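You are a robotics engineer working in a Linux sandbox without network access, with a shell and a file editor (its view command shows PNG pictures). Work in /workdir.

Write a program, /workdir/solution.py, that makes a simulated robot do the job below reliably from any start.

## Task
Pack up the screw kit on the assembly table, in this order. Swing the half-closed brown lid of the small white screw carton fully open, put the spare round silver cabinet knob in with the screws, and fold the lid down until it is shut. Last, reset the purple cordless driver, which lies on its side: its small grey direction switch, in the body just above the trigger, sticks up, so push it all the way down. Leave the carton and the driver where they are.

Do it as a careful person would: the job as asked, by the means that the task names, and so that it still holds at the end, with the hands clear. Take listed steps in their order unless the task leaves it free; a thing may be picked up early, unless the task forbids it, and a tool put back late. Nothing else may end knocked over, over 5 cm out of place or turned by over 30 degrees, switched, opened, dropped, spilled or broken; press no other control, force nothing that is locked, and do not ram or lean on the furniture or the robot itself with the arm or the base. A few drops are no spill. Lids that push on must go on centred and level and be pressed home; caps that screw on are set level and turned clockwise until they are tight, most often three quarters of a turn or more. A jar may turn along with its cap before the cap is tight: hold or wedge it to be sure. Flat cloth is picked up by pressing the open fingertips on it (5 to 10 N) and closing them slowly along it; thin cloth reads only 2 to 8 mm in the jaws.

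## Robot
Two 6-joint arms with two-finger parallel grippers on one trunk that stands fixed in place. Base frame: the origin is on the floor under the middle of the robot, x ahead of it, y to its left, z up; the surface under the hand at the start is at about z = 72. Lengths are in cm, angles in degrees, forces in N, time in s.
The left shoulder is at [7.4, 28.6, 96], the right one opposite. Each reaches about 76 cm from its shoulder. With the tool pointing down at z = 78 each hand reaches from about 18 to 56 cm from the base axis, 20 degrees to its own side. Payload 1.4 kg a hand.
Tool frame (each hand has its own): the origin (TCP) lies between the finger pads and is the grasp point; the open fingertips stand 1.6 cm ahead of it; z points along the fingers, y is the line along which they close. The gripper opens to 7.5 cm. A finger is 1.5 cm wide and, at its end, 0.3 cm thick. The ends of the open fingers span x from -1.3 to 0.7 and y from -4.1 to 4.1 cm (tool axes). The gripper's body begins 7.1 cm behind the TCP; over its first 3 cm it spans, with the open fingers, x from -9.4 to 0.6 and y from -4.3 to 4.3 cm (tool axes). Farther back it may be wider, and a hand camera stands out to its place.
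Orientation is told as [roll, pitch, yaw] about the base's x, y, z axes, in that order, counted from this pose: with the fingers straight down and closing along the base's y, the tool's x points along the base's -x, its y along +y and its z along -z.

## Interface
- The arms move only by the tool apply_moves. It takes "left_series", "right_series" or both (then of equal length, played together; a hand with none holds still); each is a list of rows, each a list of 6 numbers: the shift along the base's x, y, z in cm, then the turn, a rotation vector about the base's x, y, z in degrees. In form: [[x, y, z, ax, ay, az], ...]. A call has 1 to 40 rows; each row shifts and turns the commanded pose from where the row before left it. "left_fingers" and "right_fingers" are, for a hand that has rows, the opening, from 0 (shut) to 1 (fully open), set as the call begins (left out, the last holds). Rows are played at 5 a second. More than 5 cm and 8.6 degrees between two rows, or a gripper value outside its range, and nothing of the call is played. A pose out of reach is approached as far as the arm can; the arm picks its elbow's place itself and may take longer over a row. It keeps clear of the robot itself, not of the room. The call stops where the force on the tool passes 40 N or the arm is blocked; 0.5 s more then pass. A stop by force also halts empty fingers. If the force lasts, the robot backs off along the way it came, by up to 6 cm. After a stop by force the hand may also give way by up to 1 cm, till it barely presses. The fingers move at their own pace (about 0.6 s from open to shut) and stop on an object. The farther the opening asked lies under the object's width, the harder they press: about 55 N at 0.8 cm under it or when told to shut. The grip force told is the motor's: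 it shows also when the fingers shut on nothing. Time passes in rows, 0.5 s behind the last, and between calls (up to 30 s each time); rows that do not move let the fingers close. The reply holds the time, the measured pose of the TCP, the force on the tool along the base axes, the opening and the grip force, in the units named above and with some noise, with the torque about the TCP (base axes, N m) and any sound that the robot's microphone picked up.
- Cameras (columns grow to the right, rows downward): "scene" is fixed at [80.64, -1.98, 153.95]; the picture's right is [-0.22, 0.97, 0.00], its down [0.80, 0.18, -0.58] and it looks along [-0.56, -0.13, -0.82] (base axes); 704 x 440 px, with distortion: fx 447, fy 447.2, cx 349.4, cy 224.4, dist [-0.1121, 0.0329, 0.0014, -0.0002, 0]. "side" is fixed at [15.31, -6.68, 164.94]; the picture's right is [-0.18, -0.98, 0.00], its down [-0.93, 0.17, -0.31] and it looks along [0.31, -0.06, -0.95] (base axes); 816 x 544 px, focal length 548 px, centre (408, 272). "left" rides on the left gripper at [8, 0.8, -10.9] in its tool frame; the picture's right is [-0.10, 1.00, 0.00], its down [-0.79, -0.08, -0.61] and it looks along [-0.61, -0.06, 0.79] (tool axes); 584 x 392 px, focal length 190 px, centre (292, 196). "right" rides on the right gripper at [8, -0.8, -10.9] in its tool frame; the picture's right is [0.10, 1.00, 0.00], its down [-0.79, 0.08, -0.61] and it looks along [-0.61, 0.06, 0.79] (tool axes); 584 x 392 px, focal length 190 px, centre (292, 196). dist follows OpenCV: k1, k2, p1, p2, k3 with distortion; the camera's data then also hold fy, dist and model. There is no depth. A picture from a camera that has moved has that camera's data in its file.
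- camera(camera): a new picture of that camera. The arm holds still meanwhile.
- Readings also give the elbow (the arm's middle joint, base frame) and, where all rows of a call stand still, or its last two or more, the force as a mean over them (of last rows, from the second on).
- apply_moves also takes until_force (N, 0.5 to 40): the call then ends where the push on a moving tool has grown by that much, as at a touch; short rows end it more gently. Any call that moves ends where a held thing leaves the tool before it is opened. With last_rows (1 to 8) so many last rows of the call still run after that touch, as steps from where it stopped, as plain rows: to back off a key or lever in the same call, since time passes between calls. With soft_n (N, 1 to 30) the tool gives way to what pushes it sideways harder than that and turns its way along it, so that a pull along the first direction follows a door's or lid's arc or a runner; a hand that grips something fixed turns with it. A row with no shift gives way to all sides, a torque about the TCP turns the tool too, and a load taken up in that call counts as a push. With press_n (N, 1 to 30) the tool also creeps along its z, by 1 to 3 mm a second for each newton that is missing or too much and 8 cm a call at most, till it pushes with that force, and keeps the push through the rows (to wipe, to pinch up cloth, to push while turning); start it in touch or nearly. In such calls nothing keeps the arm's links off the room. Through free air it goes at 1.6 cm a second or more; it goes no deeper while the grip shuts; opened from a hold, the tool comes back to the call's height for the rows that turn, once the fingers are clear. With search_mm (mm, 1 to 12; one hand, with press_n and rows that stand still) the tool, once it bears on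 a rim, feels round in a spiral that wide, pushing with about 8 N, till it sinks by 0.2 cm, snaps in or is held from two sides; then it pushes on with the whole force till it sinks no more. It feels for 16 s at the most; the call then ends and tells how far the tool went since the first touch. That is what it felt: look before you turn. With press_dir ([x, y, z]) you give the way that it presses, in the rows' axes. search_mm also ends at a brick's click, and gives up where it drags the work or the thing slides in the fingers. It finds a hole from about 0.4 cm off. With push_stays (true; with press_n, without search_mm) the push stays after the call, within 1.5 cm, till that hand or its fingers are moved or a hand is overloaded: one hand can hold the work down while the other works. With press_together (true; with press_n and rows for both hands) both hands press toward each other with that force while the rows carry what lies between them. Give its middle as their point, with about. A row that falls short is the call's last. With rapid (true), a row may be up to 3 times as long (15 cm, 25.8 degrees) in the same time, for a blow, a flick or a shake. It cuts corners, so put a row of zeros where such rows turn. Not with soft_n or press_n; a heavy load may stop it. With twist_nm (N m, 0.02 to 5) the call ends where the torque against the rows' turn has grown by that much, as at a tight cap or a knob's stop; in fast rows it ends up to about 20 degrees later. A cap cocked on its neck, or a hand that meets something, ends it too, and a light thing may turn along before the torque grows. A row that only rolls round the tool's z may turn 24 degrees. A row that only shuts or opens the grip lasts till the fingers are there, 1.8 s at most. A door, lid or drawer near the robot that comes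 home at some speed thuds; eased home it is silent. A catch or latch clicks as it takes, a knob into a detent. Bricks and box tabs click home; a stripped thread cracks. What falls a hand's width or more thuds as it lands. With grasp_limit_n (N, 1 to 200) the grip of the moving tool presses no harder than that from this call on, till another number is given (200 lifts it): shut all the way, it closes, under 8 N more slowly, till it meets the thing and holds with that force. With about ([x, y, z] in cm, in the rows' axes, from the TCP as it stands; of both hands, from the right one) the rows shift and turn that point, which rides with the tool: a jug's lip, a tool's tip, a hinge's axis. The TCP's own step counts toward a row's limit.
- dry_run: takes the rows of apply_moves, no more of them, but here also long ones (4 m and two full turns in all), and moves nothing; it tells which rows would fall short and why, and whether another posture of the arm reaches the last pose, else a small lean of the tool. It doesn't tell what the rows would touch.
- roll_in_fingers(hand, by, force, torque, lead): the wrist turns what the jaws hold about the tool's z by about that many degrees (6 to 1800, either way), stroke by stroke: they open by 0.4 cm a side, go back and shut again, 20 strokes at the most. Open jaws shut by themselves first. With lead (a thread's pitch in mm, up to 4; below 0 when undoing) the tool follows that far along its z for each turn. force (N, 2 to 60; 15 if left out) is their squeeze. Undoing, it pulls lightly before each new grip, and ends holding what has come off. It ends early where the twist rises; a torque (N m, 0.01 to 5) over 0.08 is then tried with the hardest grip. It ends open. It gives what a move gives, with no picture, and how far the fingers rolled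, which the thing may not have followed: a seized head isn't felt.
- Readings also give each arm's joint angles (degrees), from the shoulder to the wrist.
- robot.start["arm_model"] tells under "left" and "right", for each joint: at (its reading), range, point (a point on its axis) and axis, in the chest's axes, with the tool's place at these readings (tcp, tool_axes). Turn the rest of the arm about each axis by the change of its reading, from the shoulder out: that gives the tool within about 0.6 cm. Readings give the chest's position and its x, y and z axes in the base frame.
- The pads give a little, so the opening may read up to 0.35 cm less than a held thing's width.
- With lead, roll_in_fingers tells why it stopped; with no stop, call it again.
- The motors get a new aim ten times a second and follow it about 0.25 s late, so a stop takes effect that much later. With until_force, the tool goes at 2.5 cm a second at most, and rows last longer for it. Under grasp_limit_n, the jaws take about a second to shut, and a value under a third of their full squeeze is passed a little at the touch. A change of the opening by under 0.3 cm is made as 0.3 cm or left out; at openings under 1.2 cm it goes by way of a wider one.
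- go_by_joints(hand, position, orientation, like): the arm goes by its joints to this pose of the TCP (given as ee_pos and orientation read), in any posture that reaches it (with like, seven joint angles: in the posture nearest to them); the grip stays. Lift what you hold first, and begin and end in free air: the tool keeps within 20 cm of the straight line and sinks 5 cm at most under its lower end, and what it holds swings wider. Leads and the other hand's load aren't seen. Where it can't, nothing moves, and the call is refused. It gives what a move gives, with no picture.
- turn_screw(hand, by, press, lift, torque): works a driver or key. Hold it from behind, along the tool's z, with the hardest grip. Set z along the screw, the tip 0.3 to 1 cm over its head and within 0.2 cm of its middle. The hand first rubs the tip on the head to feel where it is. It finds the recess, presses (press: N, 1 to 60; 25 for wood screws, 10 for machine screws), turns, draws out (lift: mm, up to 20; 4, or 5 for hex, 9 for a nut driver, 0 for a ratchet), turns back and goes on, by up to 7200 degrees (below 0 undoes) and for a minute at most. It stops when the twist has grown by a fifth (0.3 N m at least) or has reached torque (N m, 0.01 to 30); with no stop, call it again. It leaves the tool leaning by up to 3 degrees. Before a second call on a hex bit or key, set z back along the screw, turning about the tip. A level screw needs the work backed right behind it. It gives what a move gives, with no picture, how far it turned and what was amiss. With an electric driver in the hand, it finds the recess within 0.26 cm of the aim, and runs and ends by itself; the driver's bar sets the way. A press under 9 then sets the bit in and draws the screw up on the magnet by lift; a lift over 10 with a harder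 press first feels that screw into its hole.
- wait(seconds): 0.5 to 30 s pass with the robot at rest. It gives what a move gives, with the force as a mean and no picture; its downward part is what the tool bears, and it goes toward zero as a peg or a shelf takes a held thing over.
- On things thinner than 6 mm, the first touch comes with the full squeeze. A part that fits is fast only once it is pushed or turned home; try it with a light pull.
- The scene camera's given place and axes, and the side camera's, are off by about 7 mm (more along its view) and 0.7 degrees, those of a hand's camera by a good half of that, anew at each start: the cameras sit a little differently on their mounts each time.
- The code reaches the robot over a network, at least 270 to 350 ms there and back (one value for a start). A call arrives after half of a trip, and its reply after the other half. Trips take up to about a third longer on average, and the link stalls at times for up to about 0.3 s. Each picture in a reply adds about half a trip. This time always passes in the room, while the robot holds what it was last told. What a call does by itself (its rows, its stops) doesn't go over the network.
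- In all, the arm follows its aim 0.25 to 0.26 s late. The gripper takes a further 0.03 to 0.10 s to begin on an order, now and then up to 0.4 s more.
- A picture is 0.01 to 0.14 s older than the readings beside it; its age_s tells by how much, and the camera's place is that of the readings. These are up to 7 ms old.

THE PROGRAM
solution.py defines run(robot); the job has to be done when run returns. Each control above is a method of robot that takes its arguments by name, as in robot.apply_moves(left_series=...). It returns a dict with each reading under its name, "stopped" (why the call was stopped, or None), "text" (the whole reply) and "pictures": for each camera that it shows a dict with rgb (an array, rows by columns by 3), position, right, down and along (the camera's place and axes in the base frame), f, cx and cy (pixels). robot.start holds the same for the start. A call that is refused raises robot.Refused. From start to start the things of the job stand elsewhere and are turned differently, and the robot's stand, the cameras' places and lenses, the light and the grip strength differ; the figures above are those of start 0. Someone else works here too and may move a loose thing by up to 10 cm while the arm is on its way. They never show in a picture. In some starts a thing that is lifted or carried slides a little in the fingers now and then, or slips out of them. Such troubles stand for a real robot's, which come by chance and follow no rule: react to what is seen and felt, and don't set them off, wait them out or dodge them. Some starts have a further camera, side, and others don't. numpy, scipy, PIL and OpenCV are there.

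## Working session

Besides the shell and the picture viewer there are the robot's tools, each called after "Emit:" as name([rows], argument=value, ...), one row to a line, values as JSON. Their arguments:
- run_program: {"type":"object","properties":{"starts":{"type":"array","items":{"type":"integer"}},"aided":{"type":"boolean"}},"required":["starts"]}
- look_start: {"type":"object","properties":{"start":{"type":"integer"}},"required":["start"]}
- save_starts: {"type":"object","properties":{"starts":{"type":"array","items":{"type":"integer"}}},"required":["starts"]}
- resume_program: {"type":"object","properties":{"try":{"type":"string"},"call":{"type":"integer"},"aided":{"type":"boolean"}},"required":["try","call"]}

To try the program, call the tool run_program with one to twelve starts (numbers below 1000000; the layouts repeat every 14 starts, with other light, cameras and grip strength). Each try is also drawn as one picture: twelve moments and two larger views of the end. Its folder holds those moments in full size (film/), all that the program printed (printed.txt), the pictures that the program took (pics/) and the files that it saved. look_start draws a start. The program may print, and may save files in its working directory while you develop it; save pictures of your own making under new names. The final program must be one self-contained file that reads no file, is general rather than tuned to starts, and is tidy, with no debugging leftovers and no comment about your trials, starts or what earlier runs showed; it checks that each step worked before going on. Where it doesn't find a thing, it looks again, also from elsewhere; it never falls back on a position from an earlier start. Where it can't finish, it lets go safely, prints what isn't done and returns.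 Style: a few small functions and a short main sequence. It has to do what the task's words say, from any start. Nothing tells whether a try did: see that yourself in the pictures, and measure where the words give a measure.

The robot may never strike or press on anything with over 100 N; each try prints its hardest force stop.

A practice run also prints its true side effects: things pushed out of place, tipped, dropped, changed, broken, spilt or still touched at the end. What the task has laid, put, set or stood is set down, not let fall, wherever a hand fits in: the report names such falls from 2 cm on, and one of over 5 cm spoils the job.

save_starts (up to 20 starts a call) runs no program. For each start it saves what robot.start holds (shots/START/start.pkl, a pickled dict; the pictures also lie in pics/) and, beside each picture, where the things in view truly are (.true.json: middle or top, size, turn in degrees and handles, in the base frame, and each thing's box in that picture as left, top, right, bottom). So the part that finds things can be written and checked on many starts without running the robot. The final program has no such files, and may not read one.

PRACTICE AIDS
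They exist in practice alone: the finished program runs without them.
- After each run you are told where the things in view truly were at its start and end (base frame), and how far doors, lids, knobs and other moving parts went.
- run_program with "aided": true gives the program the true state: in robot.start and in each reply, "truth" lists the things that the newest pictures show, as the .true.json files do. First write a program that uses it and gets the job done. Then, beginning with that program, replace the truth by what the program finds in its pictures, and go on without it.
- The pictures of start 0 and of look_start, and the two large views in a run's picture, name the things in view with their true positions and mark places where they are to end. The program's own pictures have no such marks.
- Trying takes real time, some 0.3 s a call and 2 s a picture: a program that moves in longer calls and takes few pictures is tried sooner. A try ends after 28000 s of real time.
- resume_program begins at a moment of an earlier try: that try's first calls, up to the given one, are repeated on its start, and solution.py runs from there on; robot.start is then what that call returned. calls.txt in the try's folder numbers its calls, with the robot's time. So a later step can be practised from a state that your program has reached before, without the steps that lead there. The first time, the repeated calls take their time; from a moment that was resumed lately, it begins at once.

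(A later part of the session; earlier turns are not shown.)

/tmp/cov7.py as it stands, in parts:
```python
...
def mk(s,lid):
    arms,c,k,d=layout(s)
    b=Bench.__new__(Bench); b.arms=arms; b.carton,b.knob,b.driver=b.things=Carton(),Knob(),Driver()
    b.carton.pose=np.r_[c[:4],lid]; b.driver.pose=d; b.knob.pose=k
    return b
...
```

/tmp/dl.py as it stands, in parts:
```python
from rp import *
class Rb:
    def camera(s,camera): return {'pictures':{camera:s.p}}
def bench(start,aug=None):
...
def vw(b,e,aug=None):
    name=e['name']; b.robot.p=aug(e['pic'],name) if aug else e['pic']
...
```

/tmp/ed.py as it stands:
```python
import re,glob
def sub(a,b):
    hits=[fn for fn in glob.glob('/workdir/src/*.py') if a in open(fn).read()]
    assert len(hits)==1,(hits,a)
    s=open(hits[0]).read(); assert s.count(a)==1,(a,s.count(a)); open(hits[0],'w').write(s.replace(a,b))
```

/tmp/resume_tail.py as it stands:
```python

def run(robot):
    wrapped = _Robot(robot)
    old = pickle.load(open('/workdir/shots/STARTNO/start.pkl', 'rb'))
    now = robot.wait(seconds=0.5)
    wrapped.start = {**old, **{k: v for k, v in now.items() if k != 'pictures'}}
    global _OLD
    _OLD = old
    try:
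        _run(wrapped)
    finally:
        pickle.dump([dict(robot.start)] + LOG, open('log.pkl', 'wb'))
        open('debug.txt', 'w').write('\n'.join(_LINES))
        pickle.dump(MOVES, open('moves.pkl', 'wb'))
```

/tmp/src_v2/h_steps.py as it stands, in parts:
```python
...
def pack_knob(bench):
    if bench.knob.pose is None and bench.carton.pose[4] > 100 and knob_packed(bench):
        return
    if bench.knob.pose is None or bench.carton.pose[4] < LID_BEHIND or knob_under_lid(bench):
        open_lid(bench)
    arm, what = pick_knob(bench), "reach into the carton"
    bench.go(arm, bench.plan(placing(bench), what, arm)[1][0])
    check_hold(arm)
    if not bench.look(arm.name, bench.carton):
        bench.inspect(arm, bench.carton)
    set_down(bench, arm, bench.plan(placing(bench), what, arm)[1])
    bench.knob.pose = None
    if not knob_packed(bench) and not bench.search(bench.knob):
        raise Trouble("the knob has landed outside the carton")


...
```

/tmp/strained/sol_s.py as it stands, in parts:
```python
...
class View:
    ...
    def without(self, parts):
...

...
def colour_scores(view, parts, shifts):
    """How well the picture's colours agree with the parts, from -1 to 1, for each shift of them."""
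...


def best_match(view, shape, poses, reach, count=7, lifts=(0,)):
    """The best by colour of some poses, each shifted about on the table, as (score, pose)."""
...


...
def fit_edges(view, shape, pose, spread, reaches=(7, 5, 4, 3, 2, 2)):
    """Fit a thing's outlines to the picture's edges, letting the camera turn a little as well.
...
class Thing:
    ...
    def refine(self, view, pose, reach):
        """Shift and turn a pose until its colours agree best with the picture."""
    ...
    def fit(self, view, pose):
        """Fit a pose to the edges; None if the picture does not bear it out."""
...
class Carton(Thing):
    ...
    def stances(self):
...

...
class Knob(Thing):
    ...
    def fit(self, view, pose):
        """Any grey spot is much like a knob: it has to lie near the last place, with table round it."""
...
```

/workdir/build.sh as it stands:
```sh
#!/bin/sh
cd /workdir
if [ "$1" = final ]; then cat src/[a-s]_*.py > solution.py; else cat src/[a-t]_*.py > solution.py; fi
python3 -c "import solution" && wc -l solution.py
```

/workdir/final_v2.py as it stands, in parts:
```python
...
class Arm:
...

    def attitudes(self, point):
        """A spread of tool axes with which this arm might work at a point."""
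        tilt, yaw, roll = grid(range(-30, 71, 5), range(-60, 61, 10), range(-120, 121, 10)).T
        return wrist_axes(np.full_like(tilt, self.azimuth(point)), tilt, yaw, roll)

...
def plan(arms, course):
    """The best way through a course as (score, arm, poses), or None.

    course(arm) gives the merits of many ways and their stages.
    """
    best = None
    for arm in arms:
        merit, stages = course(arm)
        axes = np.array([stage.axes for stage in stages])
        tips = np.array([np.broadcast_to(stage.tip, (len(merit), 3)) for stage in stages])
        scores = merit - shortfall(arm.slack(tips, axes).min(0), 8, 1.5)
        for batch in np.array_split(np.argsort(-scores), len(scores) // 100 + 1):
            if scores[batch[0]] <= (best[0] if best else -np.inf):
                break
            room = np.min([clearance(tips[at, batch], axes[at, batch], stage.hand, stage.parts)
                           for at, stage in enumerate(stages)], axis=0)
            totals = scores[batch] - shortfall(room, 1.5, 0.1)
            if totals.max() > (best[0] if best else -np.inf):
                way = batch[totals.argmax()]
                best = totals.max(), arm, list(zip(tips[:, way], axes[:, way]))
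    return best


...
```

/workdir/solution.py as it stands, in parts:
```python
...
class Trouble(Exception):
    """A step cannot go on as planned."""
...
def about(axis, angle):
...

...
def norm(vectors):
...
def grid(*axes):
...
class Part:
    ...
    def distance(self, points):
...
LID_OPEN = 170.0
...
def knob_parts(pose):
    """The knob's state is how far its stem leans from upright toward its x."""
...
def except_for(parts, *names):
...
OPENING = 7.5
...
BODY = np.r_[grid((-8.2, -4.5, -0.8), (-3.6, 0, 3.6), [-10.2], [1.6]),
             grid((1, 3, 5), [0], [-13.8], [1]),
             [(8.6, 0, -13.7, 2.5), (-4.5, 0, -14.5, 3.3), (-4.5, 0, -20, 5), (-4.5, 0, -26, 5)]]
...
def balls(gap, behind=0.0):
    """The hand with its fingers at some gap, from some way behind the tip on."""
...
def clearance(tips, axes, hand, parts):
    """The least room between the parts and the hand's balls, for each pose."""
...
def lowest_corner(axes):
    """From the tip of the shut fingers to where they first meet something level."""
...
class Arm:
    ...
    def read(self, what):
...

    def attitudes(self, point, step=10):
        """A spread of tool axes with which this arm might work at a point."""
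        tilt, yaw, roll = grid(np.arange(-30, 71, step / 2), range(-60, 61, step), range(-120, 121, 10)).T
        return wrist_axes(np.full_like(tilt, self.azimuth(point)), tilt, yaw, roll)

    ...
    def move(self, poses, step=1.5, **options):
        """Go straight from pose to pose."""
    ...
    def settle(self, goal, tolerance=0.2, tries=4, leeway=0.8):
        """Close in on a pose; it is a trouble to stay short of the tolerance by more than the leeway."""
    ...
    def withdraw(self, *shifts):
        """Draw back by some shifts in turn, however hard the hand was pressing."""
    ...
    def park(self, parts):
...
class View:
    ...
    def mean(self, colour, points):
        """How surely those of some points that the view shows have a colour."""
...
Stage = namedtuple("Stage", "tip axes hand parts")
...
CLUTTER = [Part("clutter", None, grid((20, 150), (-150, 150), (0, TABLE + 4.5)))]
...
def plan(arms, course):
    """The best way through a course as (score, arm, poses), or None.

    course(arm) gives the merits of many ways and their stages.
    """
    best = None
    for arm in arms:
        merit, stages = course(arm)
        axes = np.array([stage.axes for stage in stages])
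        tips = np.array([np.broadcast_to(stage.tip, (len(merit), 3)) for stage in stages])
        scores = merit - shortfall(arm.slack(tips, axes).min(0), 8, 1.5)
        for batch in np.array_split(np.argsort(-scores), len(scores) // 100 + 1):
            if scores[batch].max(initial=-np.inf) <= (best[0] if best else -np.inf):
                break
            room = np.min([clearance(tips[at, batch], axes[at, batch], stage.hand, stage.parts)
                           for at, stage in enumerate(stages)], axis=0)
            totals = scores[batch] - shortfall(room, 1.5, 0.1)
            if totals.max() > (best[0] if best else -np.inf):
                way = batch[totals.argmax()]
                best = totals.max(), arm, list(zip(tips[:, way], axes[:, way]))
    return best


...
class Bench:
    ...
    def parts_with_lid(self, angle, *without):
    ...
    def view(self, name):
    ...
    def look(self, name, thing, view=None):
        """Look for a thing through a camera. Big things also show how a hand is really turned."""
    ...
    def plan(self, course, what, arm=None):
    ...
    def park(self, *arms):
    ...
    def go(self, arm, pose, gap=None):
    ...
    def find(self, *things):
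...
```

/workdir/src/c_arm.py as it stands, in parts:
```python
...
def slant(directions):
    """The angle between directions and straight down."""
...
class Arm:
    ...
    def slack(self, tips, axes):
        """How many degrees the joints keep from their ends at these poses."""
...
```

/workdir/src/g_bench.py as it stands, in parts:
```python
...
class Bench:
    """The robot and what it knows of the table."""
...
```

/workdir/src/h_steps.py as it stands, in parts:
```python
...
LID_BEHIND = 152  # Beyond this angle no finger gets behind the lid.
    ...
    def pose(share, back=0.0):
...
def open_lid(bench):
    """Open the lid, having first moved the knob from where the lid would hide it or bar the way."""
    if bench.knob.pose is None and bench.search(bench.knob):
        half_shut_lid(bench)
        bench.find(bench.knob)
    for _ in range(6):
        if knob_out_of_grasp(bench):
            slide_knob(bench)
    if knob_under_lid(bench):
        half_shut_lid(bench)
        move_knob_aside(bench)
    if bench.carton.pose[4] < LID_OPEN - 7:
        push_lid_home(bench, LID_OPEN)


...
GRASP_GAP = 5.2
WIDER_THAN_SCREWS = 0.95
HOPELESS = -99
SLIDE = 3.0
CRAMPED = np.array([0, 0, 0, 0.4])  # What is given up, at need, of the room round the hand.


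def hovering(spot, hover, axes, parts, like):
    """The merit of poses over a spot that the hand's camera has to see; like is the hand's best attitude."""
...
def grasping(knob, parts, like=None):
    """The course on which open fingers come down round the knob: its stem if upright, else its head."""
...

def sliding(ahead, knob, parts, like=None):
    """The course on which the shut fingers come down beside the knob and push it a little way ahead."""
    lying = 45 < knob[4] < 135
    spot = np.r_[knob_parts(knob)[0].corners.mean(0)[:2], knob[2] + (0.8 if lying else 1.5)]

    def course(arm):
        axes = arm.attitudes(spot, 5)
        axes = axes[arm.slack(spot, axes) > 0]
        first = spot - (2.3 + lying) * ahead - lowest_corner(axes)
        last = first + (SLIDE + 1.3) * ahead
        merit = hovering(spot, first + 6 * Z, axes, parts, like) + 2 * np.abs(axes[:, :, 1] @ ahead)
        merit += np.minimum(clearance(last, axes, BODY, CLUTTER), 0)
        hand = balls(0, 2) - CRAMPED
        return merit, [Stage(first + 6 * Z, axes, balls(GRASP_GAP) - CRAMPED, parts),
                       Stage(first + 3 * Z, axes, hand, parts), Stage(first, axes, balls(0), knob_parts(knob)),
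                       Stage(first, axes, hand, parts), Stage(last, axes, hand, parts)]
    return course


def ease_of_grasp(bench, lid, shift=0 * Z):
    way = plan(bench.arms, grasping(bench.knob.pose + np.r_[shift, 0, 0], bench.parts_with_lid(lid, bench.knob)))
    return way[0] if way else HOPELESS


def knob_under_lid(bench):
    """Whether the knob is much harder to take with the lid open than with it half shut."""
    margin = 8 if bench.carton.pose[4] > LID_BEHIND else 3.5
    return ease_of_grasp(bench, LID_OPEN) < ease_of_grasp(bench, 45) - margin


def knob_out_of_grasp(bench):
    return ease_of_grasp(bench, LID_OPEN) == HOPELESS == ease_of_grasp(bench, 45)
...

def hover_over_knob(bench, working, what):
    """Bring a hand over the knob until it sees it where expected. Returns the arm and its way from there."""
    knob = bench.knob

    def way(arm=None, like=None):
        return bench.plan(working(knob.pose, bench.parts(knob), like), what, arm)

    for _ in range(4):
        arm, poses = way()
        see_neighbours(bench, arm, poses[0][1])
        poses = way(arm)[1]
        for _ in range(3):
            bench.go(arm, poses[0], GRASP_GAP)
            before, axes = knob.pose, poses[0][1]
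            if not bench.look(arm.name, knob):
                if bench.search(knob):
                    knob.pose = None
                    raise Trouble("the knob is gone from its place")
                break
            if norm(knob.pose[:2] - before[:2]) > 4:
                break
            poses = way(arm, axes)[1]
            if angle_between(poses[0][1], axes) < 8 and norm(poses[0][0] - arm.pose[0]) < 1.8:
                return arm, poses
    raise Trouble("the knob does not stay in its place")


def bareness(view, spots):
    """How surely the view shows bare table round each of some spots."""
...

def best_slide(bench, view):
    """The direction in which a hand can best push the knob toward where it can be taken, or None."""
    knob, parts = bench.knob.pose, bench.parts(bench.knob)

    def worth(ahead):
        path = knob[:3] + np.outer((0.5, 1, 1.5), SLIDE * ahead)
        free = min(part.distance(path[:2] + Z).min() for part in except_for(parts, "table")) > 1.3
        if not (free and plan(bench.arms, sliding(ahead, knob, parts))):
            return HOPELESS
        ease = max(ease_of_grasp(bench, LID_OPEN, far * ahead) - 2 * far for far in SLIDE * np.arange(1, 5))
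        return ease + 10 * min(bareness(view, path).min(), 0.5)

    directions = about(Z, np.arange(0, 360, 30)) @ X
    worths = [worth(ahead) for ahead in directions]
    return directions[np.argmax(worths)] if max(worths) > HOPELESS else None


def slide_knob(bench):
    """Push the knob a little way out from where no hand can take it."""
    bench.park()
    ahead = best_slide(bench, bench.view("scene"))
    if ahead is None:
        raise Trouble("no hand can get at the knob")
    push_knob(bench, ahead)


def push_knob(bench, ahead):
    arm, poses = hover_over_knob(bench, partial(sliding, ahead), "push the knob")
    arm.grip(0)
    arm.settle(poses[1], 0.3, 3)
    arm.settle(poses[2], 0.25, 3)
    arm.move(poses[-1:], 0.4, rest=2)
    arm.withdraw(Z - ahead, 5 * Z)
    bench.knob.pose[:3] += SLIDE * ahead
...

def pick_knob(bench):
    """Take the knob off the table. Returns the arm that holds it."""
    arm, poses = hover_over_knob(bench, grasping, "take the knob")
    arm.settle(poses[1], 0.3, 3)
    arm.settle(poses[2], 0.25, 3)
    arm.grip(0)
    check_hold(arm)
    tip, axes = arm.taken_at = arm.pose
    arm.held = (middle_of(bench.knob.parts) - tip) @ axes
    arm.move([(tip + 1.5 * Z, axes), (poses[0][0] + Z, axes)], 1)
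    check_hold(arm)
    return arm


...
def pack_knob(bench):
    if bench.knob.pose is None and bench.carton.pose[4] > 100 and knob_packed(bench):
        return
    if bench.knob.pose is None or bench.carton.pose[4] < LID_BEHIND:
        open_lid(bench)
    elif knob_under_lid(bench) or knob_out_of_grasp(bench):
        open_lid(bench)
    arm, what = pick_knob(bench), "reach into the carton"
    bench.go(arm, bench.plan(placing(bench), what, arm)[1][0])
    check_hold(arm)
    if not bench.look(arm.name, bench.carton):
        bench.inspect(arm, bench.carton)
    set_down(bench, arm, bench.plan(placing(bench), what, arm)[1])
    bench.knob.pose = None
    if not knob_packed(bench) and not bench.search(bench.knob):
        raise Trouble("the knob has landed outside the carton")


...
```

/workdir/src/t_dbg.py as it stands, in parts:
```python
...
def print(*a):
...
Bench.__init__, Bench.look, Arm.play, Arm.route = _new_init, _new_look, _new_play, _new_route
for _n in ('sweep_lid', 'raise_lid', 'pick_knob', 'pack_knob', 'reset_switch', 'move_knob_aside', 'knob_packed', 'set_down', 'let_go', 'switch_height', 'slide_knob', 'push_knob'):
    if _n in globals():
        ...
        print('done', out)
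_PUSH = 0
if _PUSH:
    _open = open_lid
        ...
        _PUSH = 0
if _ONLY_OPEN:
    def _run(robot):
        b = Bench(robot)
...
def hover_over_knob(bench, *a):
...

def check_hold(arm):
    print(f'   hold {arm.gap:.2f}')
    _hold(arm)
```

```bash
cd /tmp; cat > /tmp/e3.py <<'EOF'
from ed import sub
fn='/workdir/src/h_steps.py'
s=open(fn).read()
a=s.index("def sliding(ahead"); b=s.index("def check_hold(")
s=s[:a]+'''def sliding(ahead, knob, parts, like=None):
    """The course on which the lower of the open fingers comes down behind the knob and pushes it ahead."""
    lying = 45 < knob[4] < 135
    spot = np.r_[knob_parts(knob)[0].corners.mean(0)[:2], knob[2] + (0.8 if lying else 1.5)]

    def course(arm):
        axes = arm.attitudes(spot)
        to_finger = -(OPENING / 2 + 0.1) * np.copysign(1, axes[:, 2, 1:2]) * axes[:, :, 1]
        first = spot - (2.3 + lying) * ahead - to_finger - lowest_corner(axes)
        last = first + (SLIDE + 1.3) * ahead
        merit = hovering(spot, first + 6 * Z, axes, parts, like) + 2 * np.abs(axes[:, :, 1] @ ahead)
        merit += np.minimum(clearance(last, axes, BODY, CLUTTER), 0)
        hand = balls(OPENING, 2) - [0, 0, 0, 0.4]
        return merit, [Stage(first + 6 * Z, axes, hand, parts), Stage(first + 3 * Z, axes, hand, parts),
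                       Stage(first, axes, balls(OPENING), knob_parts(knob)), Stage(first, axes, hand, parts),
                       Stage(last, axes, hand, parts)]
    return course


def knob_under_lid(bench):
    """Whether the knob is much harder to get at with the lid open than with it half shut."""
    def ease(angle):
        knob, parts = bench.knob.pose, bench.parts_with_lid(angle, bench.knob)
        way = plan(bench.arms, grasping(knob, parts))
        if way:
            return way[0]
        return -50 if any(plan(bench.arms, sliding(ahead, knob, parts)) for ahead in COMPASS) else -99
    return ease(LID_OPEN) < ease(45) - (8 if bench.carton.pose[4] > LID_BEHIND else 3.5)


'''+s[b:]
a=s.index("def best_slide(bench"); b=s.index("def pick_knob(")
s=s[:a]+'''def best_slide(bench, view):
    """The direction in which a hand can best push the knob over bare table toward where it can be taken."""
    knob, parts = bench.knob.pose, bench.parts(bench.knob)
    options = []
    for ahead in COMPASS:
        push = plan(bench.arms, sliding(ahead, knob, parts))
        for far in SLIDE * np.arange(1, 5) if push else ():
            there = knob + np.r_[far * ahead, 0, 0]
            if min(part.distance(there[:3] + Z) for part in except_for(parts, "table")) < 1.3:
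                break
            take = plan(bench.arms, grasping(there, parts))
            if take:
                options.append((push[0] + take[0] + 5 * bareness(view, there[None, :3])[0] - 1.5 * far, ahead))
    if not options:
        raise Trouble("no hand can get at the knob")
    return max(options, key=lambda option: option[0])[1]


def slide_knob(bench):
    """Push the knob a little way out from where no hand can take it."""
    bench.park()
    ahead = best_slide(bench, bench.view("scene"))
    arm, poses = hover_over_knob(bench, partial(sliding, ahead), "push the knob", OPENING)
    arm.settle(poses[1], 0.3, 3)
    arm.settle(poses[2], 0.25, 3)
    arm.move(poses[-1:], 0.4, rest=2)
    arm.withdraw(2 * Z - ahead, 4 * Z)
    bench.knob.pose[:3] += SLIDE * ahead
    if not bench.look(arm.name, bench.knob):
        bench.find(bench.knob)


'''+s[b:]
s=s.replace("HOPELESS = -99\nSLIDE = 3.0\nCRAMPED = np.array([0, 0, 0, 0.4])  # What is given up, at need, of the room round the hand.\n","SLIDE = 3.0\nCOMPASS = about(Z, np.arange(0, 360, 30)) @ X\n")
s=s.replace('''    for _ in range(6):
        if knob_out_of_grasp(bench):
            slide_knob(bench)
''','')
s=s.replace('''    if bench.knob.pose is None or bench.carton.pose[4] < LID_BEHIND:
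        open_lid(bench)
    elif knob_under_lid(bench) or knob_out_of_grasp(bench):
        open_lid(bench)
''','''    if bench.knob.pose is None or bench.carton.pose[4] < LID_BEHIND or knob_under_lid(bench):
        open_lid(bench)
''')
s=s.replace("def hover_over_knob(bench, working, what):","def hover_over_knob(bench, working, what, gap):").replace("bench.go(arm, poses[0], GRASP_GAP)","bench.go(arm, poses[0], gap)")
s=s.replace('''    arm, poses = hover_over_knob(bench, grasping, "take the knob")
''','''    for _ in range(6):
        if plan(bench.arms, grasping(bench.knob.pose, bench.parts(bench.knob))):
            break
        slide_knob(bench)
    arm, poses = hover_over_knob(bench, grasping, "take the knob", GRASP_GAP)
''')
open(fn,'w').write(s)
sub("def attitudes(self, point, step=10):","def attitudes(self, point):")
sub("grid(np.arange(-30, 71, step / 2), range(-60, 61, step), range(-120, 121, 10)).T","grid(range(-30, 71, 5), range(-60, 61, 10), range(-120, 121, 10)).T")
sub("scores[batch].max(initial=-np.inf)","scores[batch[0]]")
fn='/workdir/src/t_dbg.py'
s=open(fn).read()
a=s.index("_PUSH = 0\nif _PUSH:"); b=s.index("if _ONLY_OPEN:\n    def")
s=s[:a]+'''_PUSH = None
if _PUSH:
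    _open, _best = open_lid, best_slide

    def open_lid(b):
        global _PUSH, best_slide
        _open(b)
        for k in range(8 if _PUSH else 0):
            to = np.r_[_PUSH - b.knob.pose[:2], 0]
            if norm(to) < 1.8:
                break
            for ang in (0, 20, -20, 40, -40):
                ahead = about(Z, ang) @ to / norm(to)
                if plan(b.arms, sliding(ahead, b.knob.pose, b.parts(b.knob))):
                    before = b.knob.pose.copy()
                    best_slide = lambda *a: ahead
                    try:
                        slide_knob(b)
                    except Trouble as e:
                        print('slide test', e)
                    best_slide = _best
                    print('slide test', ahead, before[:2], b.knob.pose[:2])
                    break
            else:
                break
        _PUSH = None
'''+s[b:]
s=s.replace(", 'push_knob')",")")
open(fn,'w').write(s)
EOF
python3 e3.py; cd /workdir; ./build.sh; sed s/STARTNO/247/ /tmp/resume_tail.py >> solution.py
```

```text
1687 solution.py
```

Emit:
resume_program(try="046_start247", call=27, aided=true)

```text
start 247: the program ran to its end; ended at 397 s after 58 calls; force stops 0; side effects: none; picture: runs/052_start247/film.png
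truly, at the start (base frame, cm): carton lid middle [55.8, 2.9, 83.1], turned to 39.8 degrees (shut 0.0, open 170.0); cabinet knob middle [66.5, 9.6, 73.3], turned 90.0 degrees; open screw carton middle [55.9, 2.1, 75.7], turned 95.0 degrees; cordless driver direction switch middle [62.2, -16.0, 75.5], slid to 0.8 (shut 0.0, open 0.8); carcass screw middle [51.7, 0.4, 72.8], turned 101.0 degrees; carcass screw middle [53.9, 1.1, 72.8], turned 96.0 degrees; carcass screw middle [55.6, 3.4, 72.8], turned 93.0 degrees; battery pack middle [59.0, -29.7, 75.7], turned -18.0 degrees; cordless driver middle [63.5, -19.2, 75.2], turned -18.0 degrees; carcass screw middle [58.1, 1.3, 72.8], turned 100.0 degrees; cordless driver trigger middle [64.4, -18.3, 75.1], slid to -0.0 (shut 0.0, open 0.8); carcass screw middle [60.2, 3.4, 72.8], turned 102.0 degrees
truly, at the end (base frame, cm): carton lid middle [54.9, 12.4, 80.6], turned to 170.0 degrees (shut 0.0, open 170.0); cabinet knob middle [71.3, -0.9, 73.3], turned 54.0 degrees; open screw carton middle [55.9, 2.1, 75.7], turned 95.0 degrees; cordless driver direction switch middle [62.2, -16.0, 75.5], slid to 0.8 (shut 0.0, open 0.8)
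truly, parts that move: carton lid turns from 0 (shut) to 170 (open) degrees: 39.8 at the start, 39.8 to 170 on the way, 170 at the end; cordless driver direction switch slides from 0 (shut) to 8 (open) mm: 8 at the start, 8 to 8 on the way, 8 at the end; cordless driver trigger slides from 0 (shut) to 8 (open) mm: -0 at the start, -0 to -0 on the way, -0 at the end; cordless driver chuck turns from 0 (shut) to 360 (open) degrees: -0 at the start, -0 to -0 on the way, -0 at the end; battery release button turns from 0 (shut) to 10 (open) degrees: -0 at the start, -0 to -0 on the way, -0 at the end
slide_knob 133.3
Trouble: no hand can get at the knob.
slide_knob 164.1
Trouble: no hand can get at the knob.
slide_knob 195.9
Trouble: no hand can get at the knob.
slide_knob 226.9
Trouble: no hand can get at the knob.
slide_knob 257.2
Trouble: no hand can get at the knob.
slide_knob 288.0
Trouble: no hand can get at the knob.
slide_knob 318.8
Trouble: no hand can push the knob.
slide_knob 378.2
Trouble: no hand can get at the knob.
Not done: put the knob in, shut the lid, reset the switch.
```

```bash
cd /workdir; head -12 runs/052_start247/debug.txt | cut -c1-140; ./build.sh final; cd /tmp; cat > /tmp/why2.py <<'EOF'
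from cov7 import *
def why(s,xy,lid,z=72):
    b=mk(s,lid); b.knob.pose=np.r_[xy,z,0,0]; parts=b.parts(b.knob)
    print(s%14,xy,lid)
    for ang in range(0,360,30):
        way=about(Z,ang)@X; txt=f'{ang:3d} '
        for arm in b.arms:
            merit,st=sliding(way,b.knob.pose,parts)(arm)
            sl=np.array([arm.slack(s.tip,s.axes) for s in st])
            ok=sl.min(0)>1.5
            if not ok.any(): txt+=f' {arm.name[0]} reach'; continue
            room=np.array([clearance(s.tip[ok],s.axes[ok],s.hand,s.parts) for s in st])
            i=room.min(0).argmax(); ax=st[0].axes[ok][i]
            txt+=f' {arm.name[0]} {(room.min(0)>0.1).sum()} {np.isfinite(merit[ok][room.min(0)>0.1]).sum()} {room[:,i]} s{slant(ax[:,2]):.0f} b{ax[2,1]:.1f}'
        e=[plan(b.arms,grasping(b.knob.pose+np.r_[f*way,0,0],parts)) for f in (1.5,3,6,9,12)]
        print(txt,[int(w[0]) if w else None for w in e])
why(303,(71.3,-0.9),170)
EOF
python3 why2.py
```

```text
cameras ['scene', 'right', 'left', 'side']
  #1 scene carton [ 54.8   2.1  71.5 274.3  39.9] c0.87 e0.87 err [-1.1  0.  -0.5 -0.7  0.1]
  #1 scene driver [ 61.8 -15.8  72.  342.6   0.8] c0.83 e0.88 err [-0.4  0.2  0.   0.6 -0. ]
  #1 scene knob [70.3 -0.8 72.  -2.  -0. ] c0.75 e0.86 err [-1.   0.1 -0.  -2.  -0. ]
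sweep_lid 94.9
  #2 right carton [ 56.5   2.2  71.8 272.   39.9] c0.81 e0.90 err [ 0.6  0.1 -0.2 -3.   0.1]
  #3 right carton [ 56.6   2.   72.  273.4 168.9] c0.62 e0.96 err [ 0.7 -0.1 -0.  -1.6 -1.1]
pack_knob 133.3
pick_knob 133.3
slide_knob 133.3
Trouble: no hand can get at the knob.
let_go 149.7
1438 solution.py
9 (71.3, -0.9) 170
  0  l 0 0 [ 0.6 -0.5  1.1 -0.5 -0.2] s70 b0.9 r 1 0 [1.8 1.2 1.  0.1 0.2] s70 b0.8 [None, None, None, None, None]
 30  l 0 0 [ 0.5 -0.4  0.9 -0.4  0.1] s71 b-0.8 r 0 0 [2.  1.4 1.1 0.1 0.7] s70 b0.8 [None, None, None, None, None]
 60  l 0 0 [0.1 0.1 0.6 0.1 0.8] s65 b-0.5 r 1 1 [3.1 0.9 1.1 0.3 1. ] s65 b0.8 [None, None, None, None, None]
 90  l 0 0 [1.2 0.4 0.8 0.  0.1] s70 b0.6 r 0 0 [3.1 0.5 1.1 0.3 0. ] s65 b0.8 [None, None, None, None, None]
120  l 0 0 [ 1.9  0.9  0.1  0.3 -0.4] s70 b0.7 r 1 1 [3.1 0.7 1.1 0.3 0.1] s65 b0.8 [None, None, None, None, None]
150  l 0 0 [ 0.5 -0.4 -0.3 -0.4 -0.1] s67 b0.9 r 3 3 [3.1 1.4 0.8 0.3 0.8] s65 b0.8 [None, None, None, None, None]
180  l 0 0 [ 1.1 -0.3 -0.2 -0.3 -0.6] s70 b0.9 r 1 1 [2.  1.6 0.1 0.2 0.1] s70 b0.8 [None, None, None, None, -8]
210  l 0 0 [ 1.   1.   0.4  0.7 -0.4] s70 b0.6 r 0 0 [-0.  -0.4 -0.5 -0.4 -0.2] s70 b0.7 [-19, -16, None, None, -6]
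240  l 0 0 [1.4 1.6 1.1 0.8 0.1] s65 b-0.5 r 0 0 [ 2.   0.8 -0.1  0.8 -0.3] s70 b0.8 [None, -13, None, None, None]
270  l 0 0 [1.5 0.8 0.7 0.1 0. ] s70 b0.6 r 0 0 [1.6 0.4 0.  0.  0.3] s65 b0.8 [None, None, None, None, None]
300  l 0 0 [ 1.2 -0.   0.9 -0.5  0.2] s70 b0.7 r 0 0 [ 1.5  0.4  0.  -0.2  0.3] s65 b0.8 [None, None, None, None, None]
330  l 0 0 [-0.  -0.4  1.  -0.4  0.4] s67 b-0.9 r 4 2 [1.4 1.  0.6 0.6 0.4] s65 b0.8 [None, None, None, None, None]
```

```bash
cd /tmp; cat > /tmp/e4.py <<'EOF'
from ed import sub
sub("def attitudes(self, point):","def attitudes(self, point, step=10):")
sub("grid(range(-30, 71, 5), range(-60, 61, 10), range(-120, 121, 10)).T","grid(np.arange(-30, 76, step / 2), range(-60, 61, step), range(-120, 121, step)).T")
sub("scores[batch[0]]","scores[batch].max(initial=-np.inf)")
sub('''        axes = arm.attitudes(spot)
        axes = axes[np.abs(axes[:, 2, 1]) < 0.4]
''','''        axes = arm.attitudes(spot, 5)
        axes = axes[(np.abs(axes[:, 2, 1]) < 0.4) & (arm.slack(spot, axes) > 0)]
''')
sub('''        axes = arm.attitudes(spot)
        to_finger''','''        axes = arm.attitudes(spot, 5)
        axes = axes[arm.slack(spot + 3 * Z, axes) > -10]
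        to_finger''')
EOF
python3 e4.py; cd /workdir; ./build.sh final; cd /tmp; time python3 why2.py
```

```text
1439 solution.py
9 (71.3, -0.9) 170
  0  l 0 0 [ 0.1 -0.4  1.1 -0.4  0.1] s73 b-0.9 r 13 9 [1.3 0.8 1.  0.8 0.9] s65 b0.8 [None, None, None, None, None]
 30  l 0 0 [ 0.2 -0.3  1.  -0.3  0.2] s70 b-0.9 r 6 3 [2.3 2.  1.1 0.4 0.6] s68 b0.8 [None, None, None, None, None]
 60  l 0 0 [1.4 1.1 0.6 0.1 0.5] s66 b-0.5 r 2 1 [3.1 0.9 1.1 0.3 1. ] s65 b0.8 [None, None, None, None, None]
 90  l 3 3 [1.6 0.8 0.8 0.2 0.3] s68 b0.6 r 3 3 [3.  0.3 1.1 0.3 0.2] s63 b0.7 [None, None, None, None, -11]
120  l 0 0 [ 1.9  0.9  0.1  0.3 -0.4] s70 b0.7 r 3 3 [3.8 0.8 1.1 0.4 0.2] s65 b0.8 [None, None, None, None, None]
150  l 0 0 [ 1.7  1.1 -0.3  0.2 -0.3] s72 b0.8 r 9 9 [3.8 1.4 0.8 0.7 0.8] s65 b0.8 [None, None, None, None, None]
180  l 0 0 [ 1.9  0.  -0.  -0.2 -0.4] s73 b-0.9 r 3 3 [2.  1.6 0.1 0.2 0.1] s70 b0.8 [None, None, None, None, -6]
210  l 0 0 [ 0.3  0.3  0.3  1.2 -0.2] s68 b0.7 r 0 0 [ 1.4  0.8 -0.4 -0.4 -0.4] s75 b0.7 [-19, -14, None, -14, -6]
240  l 0 0 [1.4 1.6 1.1 0.8 0.1] s65 b-0.5 r 0 0 [ 0.8 -0.   0.1 -0.  -0.2] s68 b0.7 [-16, -13, -12, None, None]
270  l 5 5 [1.6 1.  0.7 0.5 0.2] s68 b0.5 r 1 1 [2.  0.3 0.2 0.3 0.4] s63 b0.7 [-18, -14, None, None, None]
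300  l 0 0 [ 1.7  0.4  1.1 -0.5 -0.2] s70 b-0.6 r 0 0 [ 1.   0.5  0.1 -0.   0.1] s68 b0.8 [None, None, None, None, None]
330  l 0 0 [ 0.2 -0.2  1.  -0.3  0. ] s72 b-0.9 r 15 11 [1.3 0.9 0.6 0.7 0.7] s65 b0.8 [None, None, None, None, None]
real	0m35.291s
user	0m40.358s
sys	0m1.883s
```

```bash
cd /workdir; ./build.sh; sed s/STARTNO/247/ /tmp/resume_tail.py >> solution.py
```

```text
1688 solution.py
```

Emit:
resume_program(try="046_start247", call=27, aided=true)

```text
start 247: the program ran to its end; ended at 633 s after 68 calls; force stops 0; side effects: none; picture: runs/053_start247/film.png
truly, at the start (base frame, cm): carton lid middle [55.8, 2.9, 83.1], turned to 39.8 degrees (shut 0.0, open 170.0); cabinet knob middle [66.5, 9.6, 73.3], turned 90.0 degrees; open screw carton middle [55.9, 2.1, 75.7], turned 95.0 degrees; cordless driver direction switch middle [62.2, -16.0, 75.5], slid to 0.8 (shut 0.0, open 0.8); carcass screw middle [51.7, 0.4, 72.8], turned 101.0 degrees; carcass screw middle [53.9, 1.1, 72.8], turned 96.0 degrees; carcass screw middle [55.6, 3.4, 72.8], turned 93.0 degrees; battery pack middle [59.0, -29.7, 75.7], turned -18.0 degrees; cordless driver middle [63.5, -19.2, 75.2], turned -18.0 degrees; carcass screw middle [58.1, 1.3, 72.8], turned 100.0 degrees; cordless driver trigger middle [64.4, -18.3, 75.1], slid to -0.0 (shut 0.0, open 0.8); carcass screw middle [60.2, 3.4, 72.8], turned 102.0 degrees
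truly, at the end (base frame, cm): carton lid middle [54.9, 12.6, 80.6], turned to 170.0 degrees (shut 0.0, open 170.0); cabinet knob middle [71.3, -0.9, 73.3], turned 54.0 degrees; open screw carton middle [55.9, 2.2, 75.7], turned 96.0 degrees; cordless driver direction switch middle [62.2, -16.0, 75.5], slid to 0.8 (shut 0.0, open 0.8)
truly, parts that move: carton lid turns from 0 (shut) to 170 (open) degrees: 39.8 at the start, 39.8 to 170 on the way, 170 at the end; cordless driver direction switch slides from 0 (shut) to 8 (open) mm: 8 at the start, 8 to 8 on the way, 8 at the end; cordless driver trigger slides from 0 (shut) to 8 (open) mm: -0 at the start, -0 to -0 on the way, -0 at the end; cordless driver chuck turns from 0 (shut) to 360 (open) degrees: -0 at the start, -0 to -0 on the way, -0 at the end; battery release button turns from 0 (shut) to 10 (open) degrees: -0 at the start, -0 to -0 on the way, -0 at the end
slide_knob 128.0
Trouble: no hand can get at the knob.
slide_knob 187.3
Trouble: no hand can get at the knob.
slide_knob 244.6
Trouble: no hand can get at the knob.
slide_knob 300.6
Trouble: no hand can get at the knob.
slide_knob 357.4
Trouble: no hand can get at the knob.
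slide_knob 418.1
Trouble: no hand can get at the knob.
slide_knob 471.1
Trouble: no hand can push the knob.
slide_knob 608.7
Trouble: no hand can get at the knob.
Not done: put the knob in, shut the lid, reset the switch.
```

```bash
cd /workdir; cat runs/053_start247/debug.txt | cut -c1-140 | sed -n 1,20p; cat runs/053_start247/debug.txt | cut -c1-140 | sed -n 52,70p; ls runs/053_start247/pics | grep png
```

```text
cameras ['scene', 'right', 'left', 'side']
  #1 scene carton [ 54.8   2.1  71.5 274.3  39.9] c0.87 e0.87 err [-1.1  0.  -0.5 -0.7  0.1]
  #1 scene driver [ 61.8 -15.8  72.  342.6   0.8] c0.83 e0.88 err [-0.4  0.2  0.   0.6 -0. ]
  #1 scene knob [70.3 -0.8 72.  -2.  -0. ] c0.75 e0.86 err [-1.   0.1 -0.  -2.  -0. ]
sweep_lid 94.9
  #2 right carton [ 56.6   2.2  71.8 271.9  39.9] c0.80 e0.92 err [ 0.7  0.1 -0.2 -3.1  0.1]
  #3 right carton [ 56.6   2.   72.  273.1 169.1] c0.62 e0.96 err [ 0.7 -0.2 -0.  -2.9 -0.9]
pack_knob 128.0
pick_knob 128.0
slide_knob 128.0
Trouble: no hand can get at the knob.
let_go 154.4
  #5 scene carton [ 54.9   2.1  71.9 275.9  80.8] c0.61 e0.72 err [ -1.   -0.1  -0.1  -0.1 -89.2]
  #5 scene driver [ 61.8 -15.8  72.1 342.6   0.8] c0.83 e0.89 err [-0.4  0.2  0.1  0.6 -0. ]
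  #6 left carton [ 56.    1.3  72.8 277.6 167.3] c0.77 e0.88 err [ 0.1 -0.9  0.8  1.6 -2.7]
  #7 left carton [ 56.    2.1  72.8 276.6 166.1] c0.43 e0.78 err [ 0.1 -0.1  0.8  0.6 -3.9]
pack_knob 187.3
pick_knob 187.3
slide_knob 187.3
Trouble: no hand can get at the knob.
Trouble: no hand can get at the knob.
let_go 443.9
  #21 scene carton [ 55.6   2.2  72.5 275.6 168.9] c0.55 e0.91 err [-0.3  0.   0.5 -0.4 -1.1]
  #21 scene driver [ 61.9 -15.8  72.  342.5   0.8] c0.83 e0.89 err [-0.3  0.2  0.   0.5 -0. ]
  #22 left carton [ 56.2   2.7  72.  278.4 168.4] c0.53 e0.94 err [ 0.3  0.5 -0.   2.4 -1.6]
pack_knob 471.1
pick_knob 471.1
slide_knob 471.1
  #24 right knob NOT SEEN []
  #25 scene carton [ 55.6   2.4  72.5 275.5 168.4] c0.55 e0.92 err [-0.3  0.2  0.5 -0.5 -1.6]
  #25 scene driver [ 61.9 -15.8  72.  342.5   0.8] c0.83 e0.90 err [-0.3  0.2  0.   0.5 -0. ]
  #25 scene knob [70.3 -0.8 72.  -1.9 -0. ] c0.75 e0.82 err [-1.   0.1 -0.  -1.9 -0. ]
  #26 left knob [ 73.   -2.2  71.8  -2.4 107. ] c0.64 e0.50 err [  1.7  -1.3  -0.2  -2.4 107. ]
Trouble: no hand can push the knob.
let_go 570.0
  #27 scene carton [ 55.5   2.3  72.5 275.5 169.3] c0.55 e0.93 err [-0.4  0.1  0.5 -0.5 -0.7]
  #27 scene driver [ 61.9 -15.8  72.  342.6   0.8] c0.83 e0.90 err [-0.3  0.2  0.   0.6 -0. ]
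  #28 left carton NOT SEEN []
  #29 scene carton [ 55.5   2.2  72.6 275.5 169.7] c0.56 e0.94 err [-0.4  0.   0.6 -0.5 -0.3]
043_scene.png
046_right.png
058_right.png
061_scene.png
062_scene.png
064_left.png
067_left.png
070_scene.png
071_scene.png
073_left.png
076_scene.png
077_scene.png
079_left.png
082_scene.png
083_scene.png
085_left.png
088_scene.png
089_scene.png
091_left.png
094_scene.png
095_scene.png
097_left.png
100_scene.png
104_right.png
107_scene.png
110_left.png
114_scene.png
116_left.png
118_scene.png
120_left.png
122_scene.png
```

```bash
cd /workdir; python3 -c "
import cv2,numpy as np
a=cv2.imread('runs/053_start247/pics/104_right.png'); b=cv2.imread('runs/053_start247/pics/110_left.png')
cv2.imwrite('/tmp/v.png',np.hstack([a,b]))"
```

```text
(no output)
```

View /tmp/v.png

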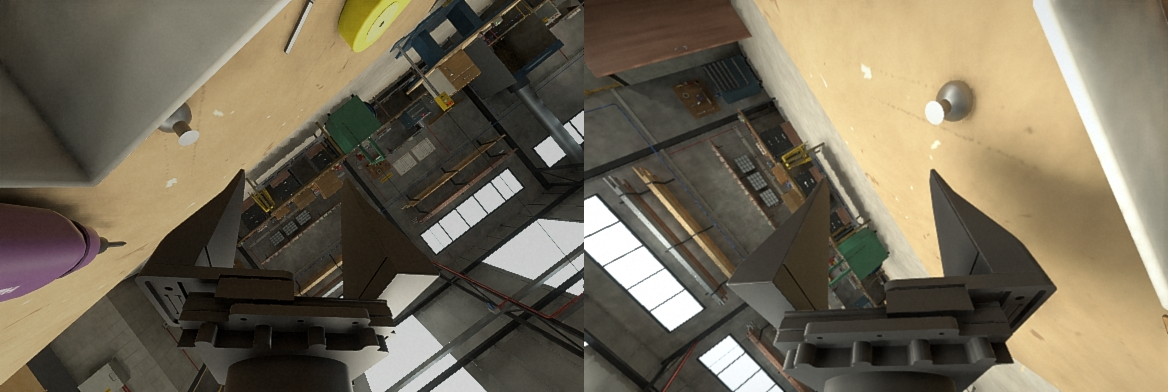

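```bash
cd /workdir; cat /tmp/bk.py; ls runs/*/log.pkl | wc -l; du -sh runs
```

```text
"""knob and driver benchmark: bk.py old|new gain..."""
import sys
if sys.argv[1]=='old':
    import importlib.util
    sp=importlib.util.spec_from_file_location('solution','/tmp/old_solution.py'); m=importlib.util.module_from_spec(sp); sys.modules['solution']=m; sp.loader.exec_module(m)
from dl import *
import multiprocessing as mp, collections
cv2.setNumThreads(1)
tag,gains=sys.argv[1],[float(g) for g in sys.argv[2:]]
PICK=[os.path.basename(f)[:-4] for f in sorted(glob.glob('/tmp/ds/*')) if os.path.basename(f)[:3] not in ('019','020','021')]
def one(a):
    run,gain=a; out=[]
    def aug(p,n): return dict(p,rgb=np.clip(p['rgb']*gain,0,255).astype(np.uint8))
    for d,start,items in runs(run):
        b=bench(start); rng=np.random.default_rng(1); n=collections.Counter()
        for e in items:
            v=vw(b,e,aug); T=e['T']; jobs=[]
            c=T.get('carton'); c=c if c is not None and not np.isnan(c).any() else e['known'].get('carton')
            inside='knob' in T and c is not None and S.norm(T['knob'][:2]-c[:2])<7
            if e['name'] not in MOUNT:
                if e['i']<3 and d[:3]!='012': jobs=[(k,'scratch') for k in('knob','driver','carton') if k in T and not np.isnan(T[k]).any()]
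            elif e['tag']=='pick_knob' and 4<e['gap']<6 and 'knob' in T and not inside: jobs=[('knob','hover')]
            elif e['tag'] in('switch_height','reset_switch') and 'driver' in T and e['gap']>7: jobs=[('driver',e['tag'])]
            for k,mode in jobs:
                n[k,mode]+=1
                if n[k,mode]>3: continue
                th=getattr(b,k); t=T[k]; b.carton.pose=c; b.carton.lid_known=False; b.driver.pose=T.get('driver',e['known'].get('driver'))
                if b.driver.pose is not None: b.driver.pose=np.r_[b.driver.pose[:4],.8]
                kn=e['known'].get('knob')
                th.pose=None if mode=='scratch' else np.r_[t[:2]+rng.normal(size=2)*.7,72,(kn[3:] if kn is not None else (0,0)) if k=='knob' else (t[3],.8)]
                s=b.look(e['name'],th,v); err=s and S.norm(s.pose[:2]-t[:2])
                res='miss' if not s else 'wrong' if err>3 else 'ok'
                if res=='ok' and k=='knob' and mode=='hover' and (45<s.pose[4]<135)!=(45<t[4]<135): res='stance'
                if res=='ok' and mode=='switch_height':
                    h=th.switch_height(s.view)
                    if (h<.05)!=(t[4]<.05): res='height'
                out.append((d,e['i'],e['name'],gain,k+' '+mode,t,res,s and (s.colour,s.edges,err)))
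    return out
if __name__=='__main__':
    with mp.Pool(2) as p: R=sum(p.map(one,[(r,g) for g in gains for r in PICK],1),[])
    pickle.dump(R,open(f'/tmp/bk_{tag}.pkl','wb'))
    for g in gains:
        for mode in sorted({r[4] for r in R}):
            X=[r for r in R if r[3]==g and r[4]==mode]; ok=np.array([r[7] for r in X if r[6]=='ok'])
            print(g,mode,dict(collections.Counter(r[6] for r in X)),'c',np.percentile(ok[:,0],[0,5,50]),'e',np.percentile(ok[:,1],[0,5,50]),'err',np.percentile(ok[:,2],[50,95]),[(r[0],r[1],r[6]) for r in X if r[6]!='ok'][:8])
118
3.8G	runs
```

```bash
cd /workdir; cat /tmp/dl.py; ./build.sh final; cd /tmp; cat > /tmp/k1.py <<'EOF'
from dl import *
L=pickle.load(open('/workdir/runs/053_start247/log.pkl','rb'))
st=pickle.load(open('/workdir/shots/247/start.pkl','rb'))
class R:
    start=st
    def camera(s,camera): return s.e
r=R(); b=S.Bench(r); e=r.e=L[26]
hc=b.hand_cameras['left']; hc.arm.reading=e; hc.twist=e['twist']; hc.learnt=e['wobble']<2.5
print(e['known'],e['wobble'])
for t in b.things: t.pose=e['known'][t.name]
v=b.view('left').without(b.carton.parts+b.driver.parts); k=b.knob
def sh(n,p):
    q,vv,ed=S.fit_edges(v,k.shape,p,[2,2,.6,5,.001],k.reaches); s=k.fit(v,p)
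    print(n,p,S.colour_scores(v,k.shape(p),np.zeros((1,3))),'->',q,ed,s and (s.colour,s.edges))
sh('old',k.pose); sh('ref',k.refine(v,k.pose,3))
for stance in k.stances[:5]:
    print(stance,S.best_match(v,k.shape,[np.r_[k.pose[:3],stance]],3,11)[0],S.best_match(v,k.shape,[np.r_[k.pose[:3],stance]],3,21))
k.variants=lambda p:[p]
sh('keep',k.refine(v,k.pose,3))
EOF
python3 k1.py
```

```text
from rp import *
class Rb:
    def camera(s,camera): return {'pictures':{camera:s.p}}
def bench(start,aug=None):
    r=Rb(); r.start=dict(start); r.start['pictures']={n:(aug(p,n) if aug else p) for n,p in start['pictures'].items()}; return S.Bench(r)
def vw(b,e,aug=None):
    name=e['name']; b.robot.p=aug(e['pic'],name) if aug else e['pic']
    if name in b.hand_cameras:
        hc=b.hand_cameras[name]; arm=hc.arm; tip,axes=e['pose']
        arm.reading={f'{name}_ee_pos':tip-1.6*axes[:,2],f'{name}_orientation':Rotation.from_matrix(axes@S.DOWN).as_euler('xyz',degrees=True),f'{name}_finger_gap':e['gap']}
        arm.held=np.zeros(3) if e['loaded'] else None; hc.twist=e['twist']; hc.learnt=e['wobble']<2.5
    return b.view(name)
def runs(pat='*'):
    for f in sorted(glob.glob(f'/tmp/ds/{pat}.pkl')): yield (os.path.basename(f)[:-4],*pickle.load(open(f,'rb')))
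1439 solution.py
{'carton': array([ 55.6 ,   2.4 ,  72.54, 275.52, 168.45]), 'knob': array([70.33, -0.84, 71.99, -1.95, -0.  ]), 'driver': array([ 61.86, -15.84,  72.05, 342.54,   0.8 ])} 2.0Traceback (most recent call last):
  File "/tmp/k1.py", line 11, in <module>
    v=b.view('left').without(b.carton.parts+b.driver.parts); k=b.knob
      ~~~~~~^^^^^^^^
  File "/workdir/solution.py", line 882, in view
    view = self.prepare(name, self.robot.camera(camera=name)["pictures"][name])
  File "/workdir/solution.py", line 879, in prepare
    return self.hand_cameras[name].correct(view) if name in self.hand_cameras else view
           ~~~~~~~~~~~~~~~~~~~~~~~~~~~~~~~^^^^^^
  File "/workdir/solution.py", line 643, in correct
    (tip, axes), gap = self.arm.pose, self.arm.gap
                       ^^^^^^^^^^^^^
  File "/workdir/solution.py", line 268, in pose
    axes = Rotation.from_euler("xyz", self.read("orientation"), degrees=True).as_matrix() @ DOWN
                                      ~~~~~~~~~^^^^^^^^^^^^^^^
  File "/workdir/solution.py", line 264, in read
    return np.array(self.reading[f"{self.name}_{what}"], float)
                    ~~~~~~~~~~~~^^^^^^^^^^^^^^^^^^^^^^^
KeyError: 'left_orientation'
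```

```bash
cd /tmp; sed -i "s/hc.arm.reading=e;/hc.arm.reading=reading('left',e['pictures']['left'],e['gap']);/" k1.py; python3 k1.py
```

```text
{'carton': array([ 55.6 ,   2.4 ,  72.54, 275.52, 168.45]), 'knob': array([70.33, -0.84, 71.99, -1.95, -0.  ]), 'driver': array([ 61.86, -15.84,  72.05, 342.54,   0.8 ])} 2.0
old [70.33 -0.84 71.99 -1.95 -0.  ] [-0.17] -> [70.37 -1.09 71.89 -2.1  -0.  ] 0.254838795022005 None
ref [ 72.7   -2.16  71.99   0.   107.  ] [0.65] -> [ 72.91  -2.13  71.79   1.95 107.  ] 0.40540540540540543 (np.float64(0.6371126174926758), np.float64(0.40540540540540543))
[0. 0.] 0.6288613677024841 (np.float64(0.6488461494445801), array([73.03, -2.04, 71.99,  0.  ,  0.  ]))
[  0. 180.] 0.5361412763595581 (np.float64(0.5361412763595581), array([ 71.53,  -2.04,  71.99,   0.  , 180.  ]))
[  0. 107.] 0.6214070320129395 (np.float64(0.6214070320129395), array([ 72.73,  -2.04,  71.99,   0.  , 107.  ]))
[ 30. 107.] 0.5754189491271973 (np.float64(0.5754189491271973), array([ 72.73,  -2.04,  71.99,  30.  , 107.  ]))
[ 60. 107.] 0.4823036193847656 (np.float64(0.5382159948348999), array([ 71.53,  -2.34,  71.99,  60.  , 107.  ]))
keep [73.09 -2.19 71.99 -4.95 -0.  ] [0.64] -> [72.77 -2.11 72.28 -5.29 -0.  ] 0.44680851063829785 (np.float64(0.6326431632041931), np.float64(0.44680851063829785))
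```

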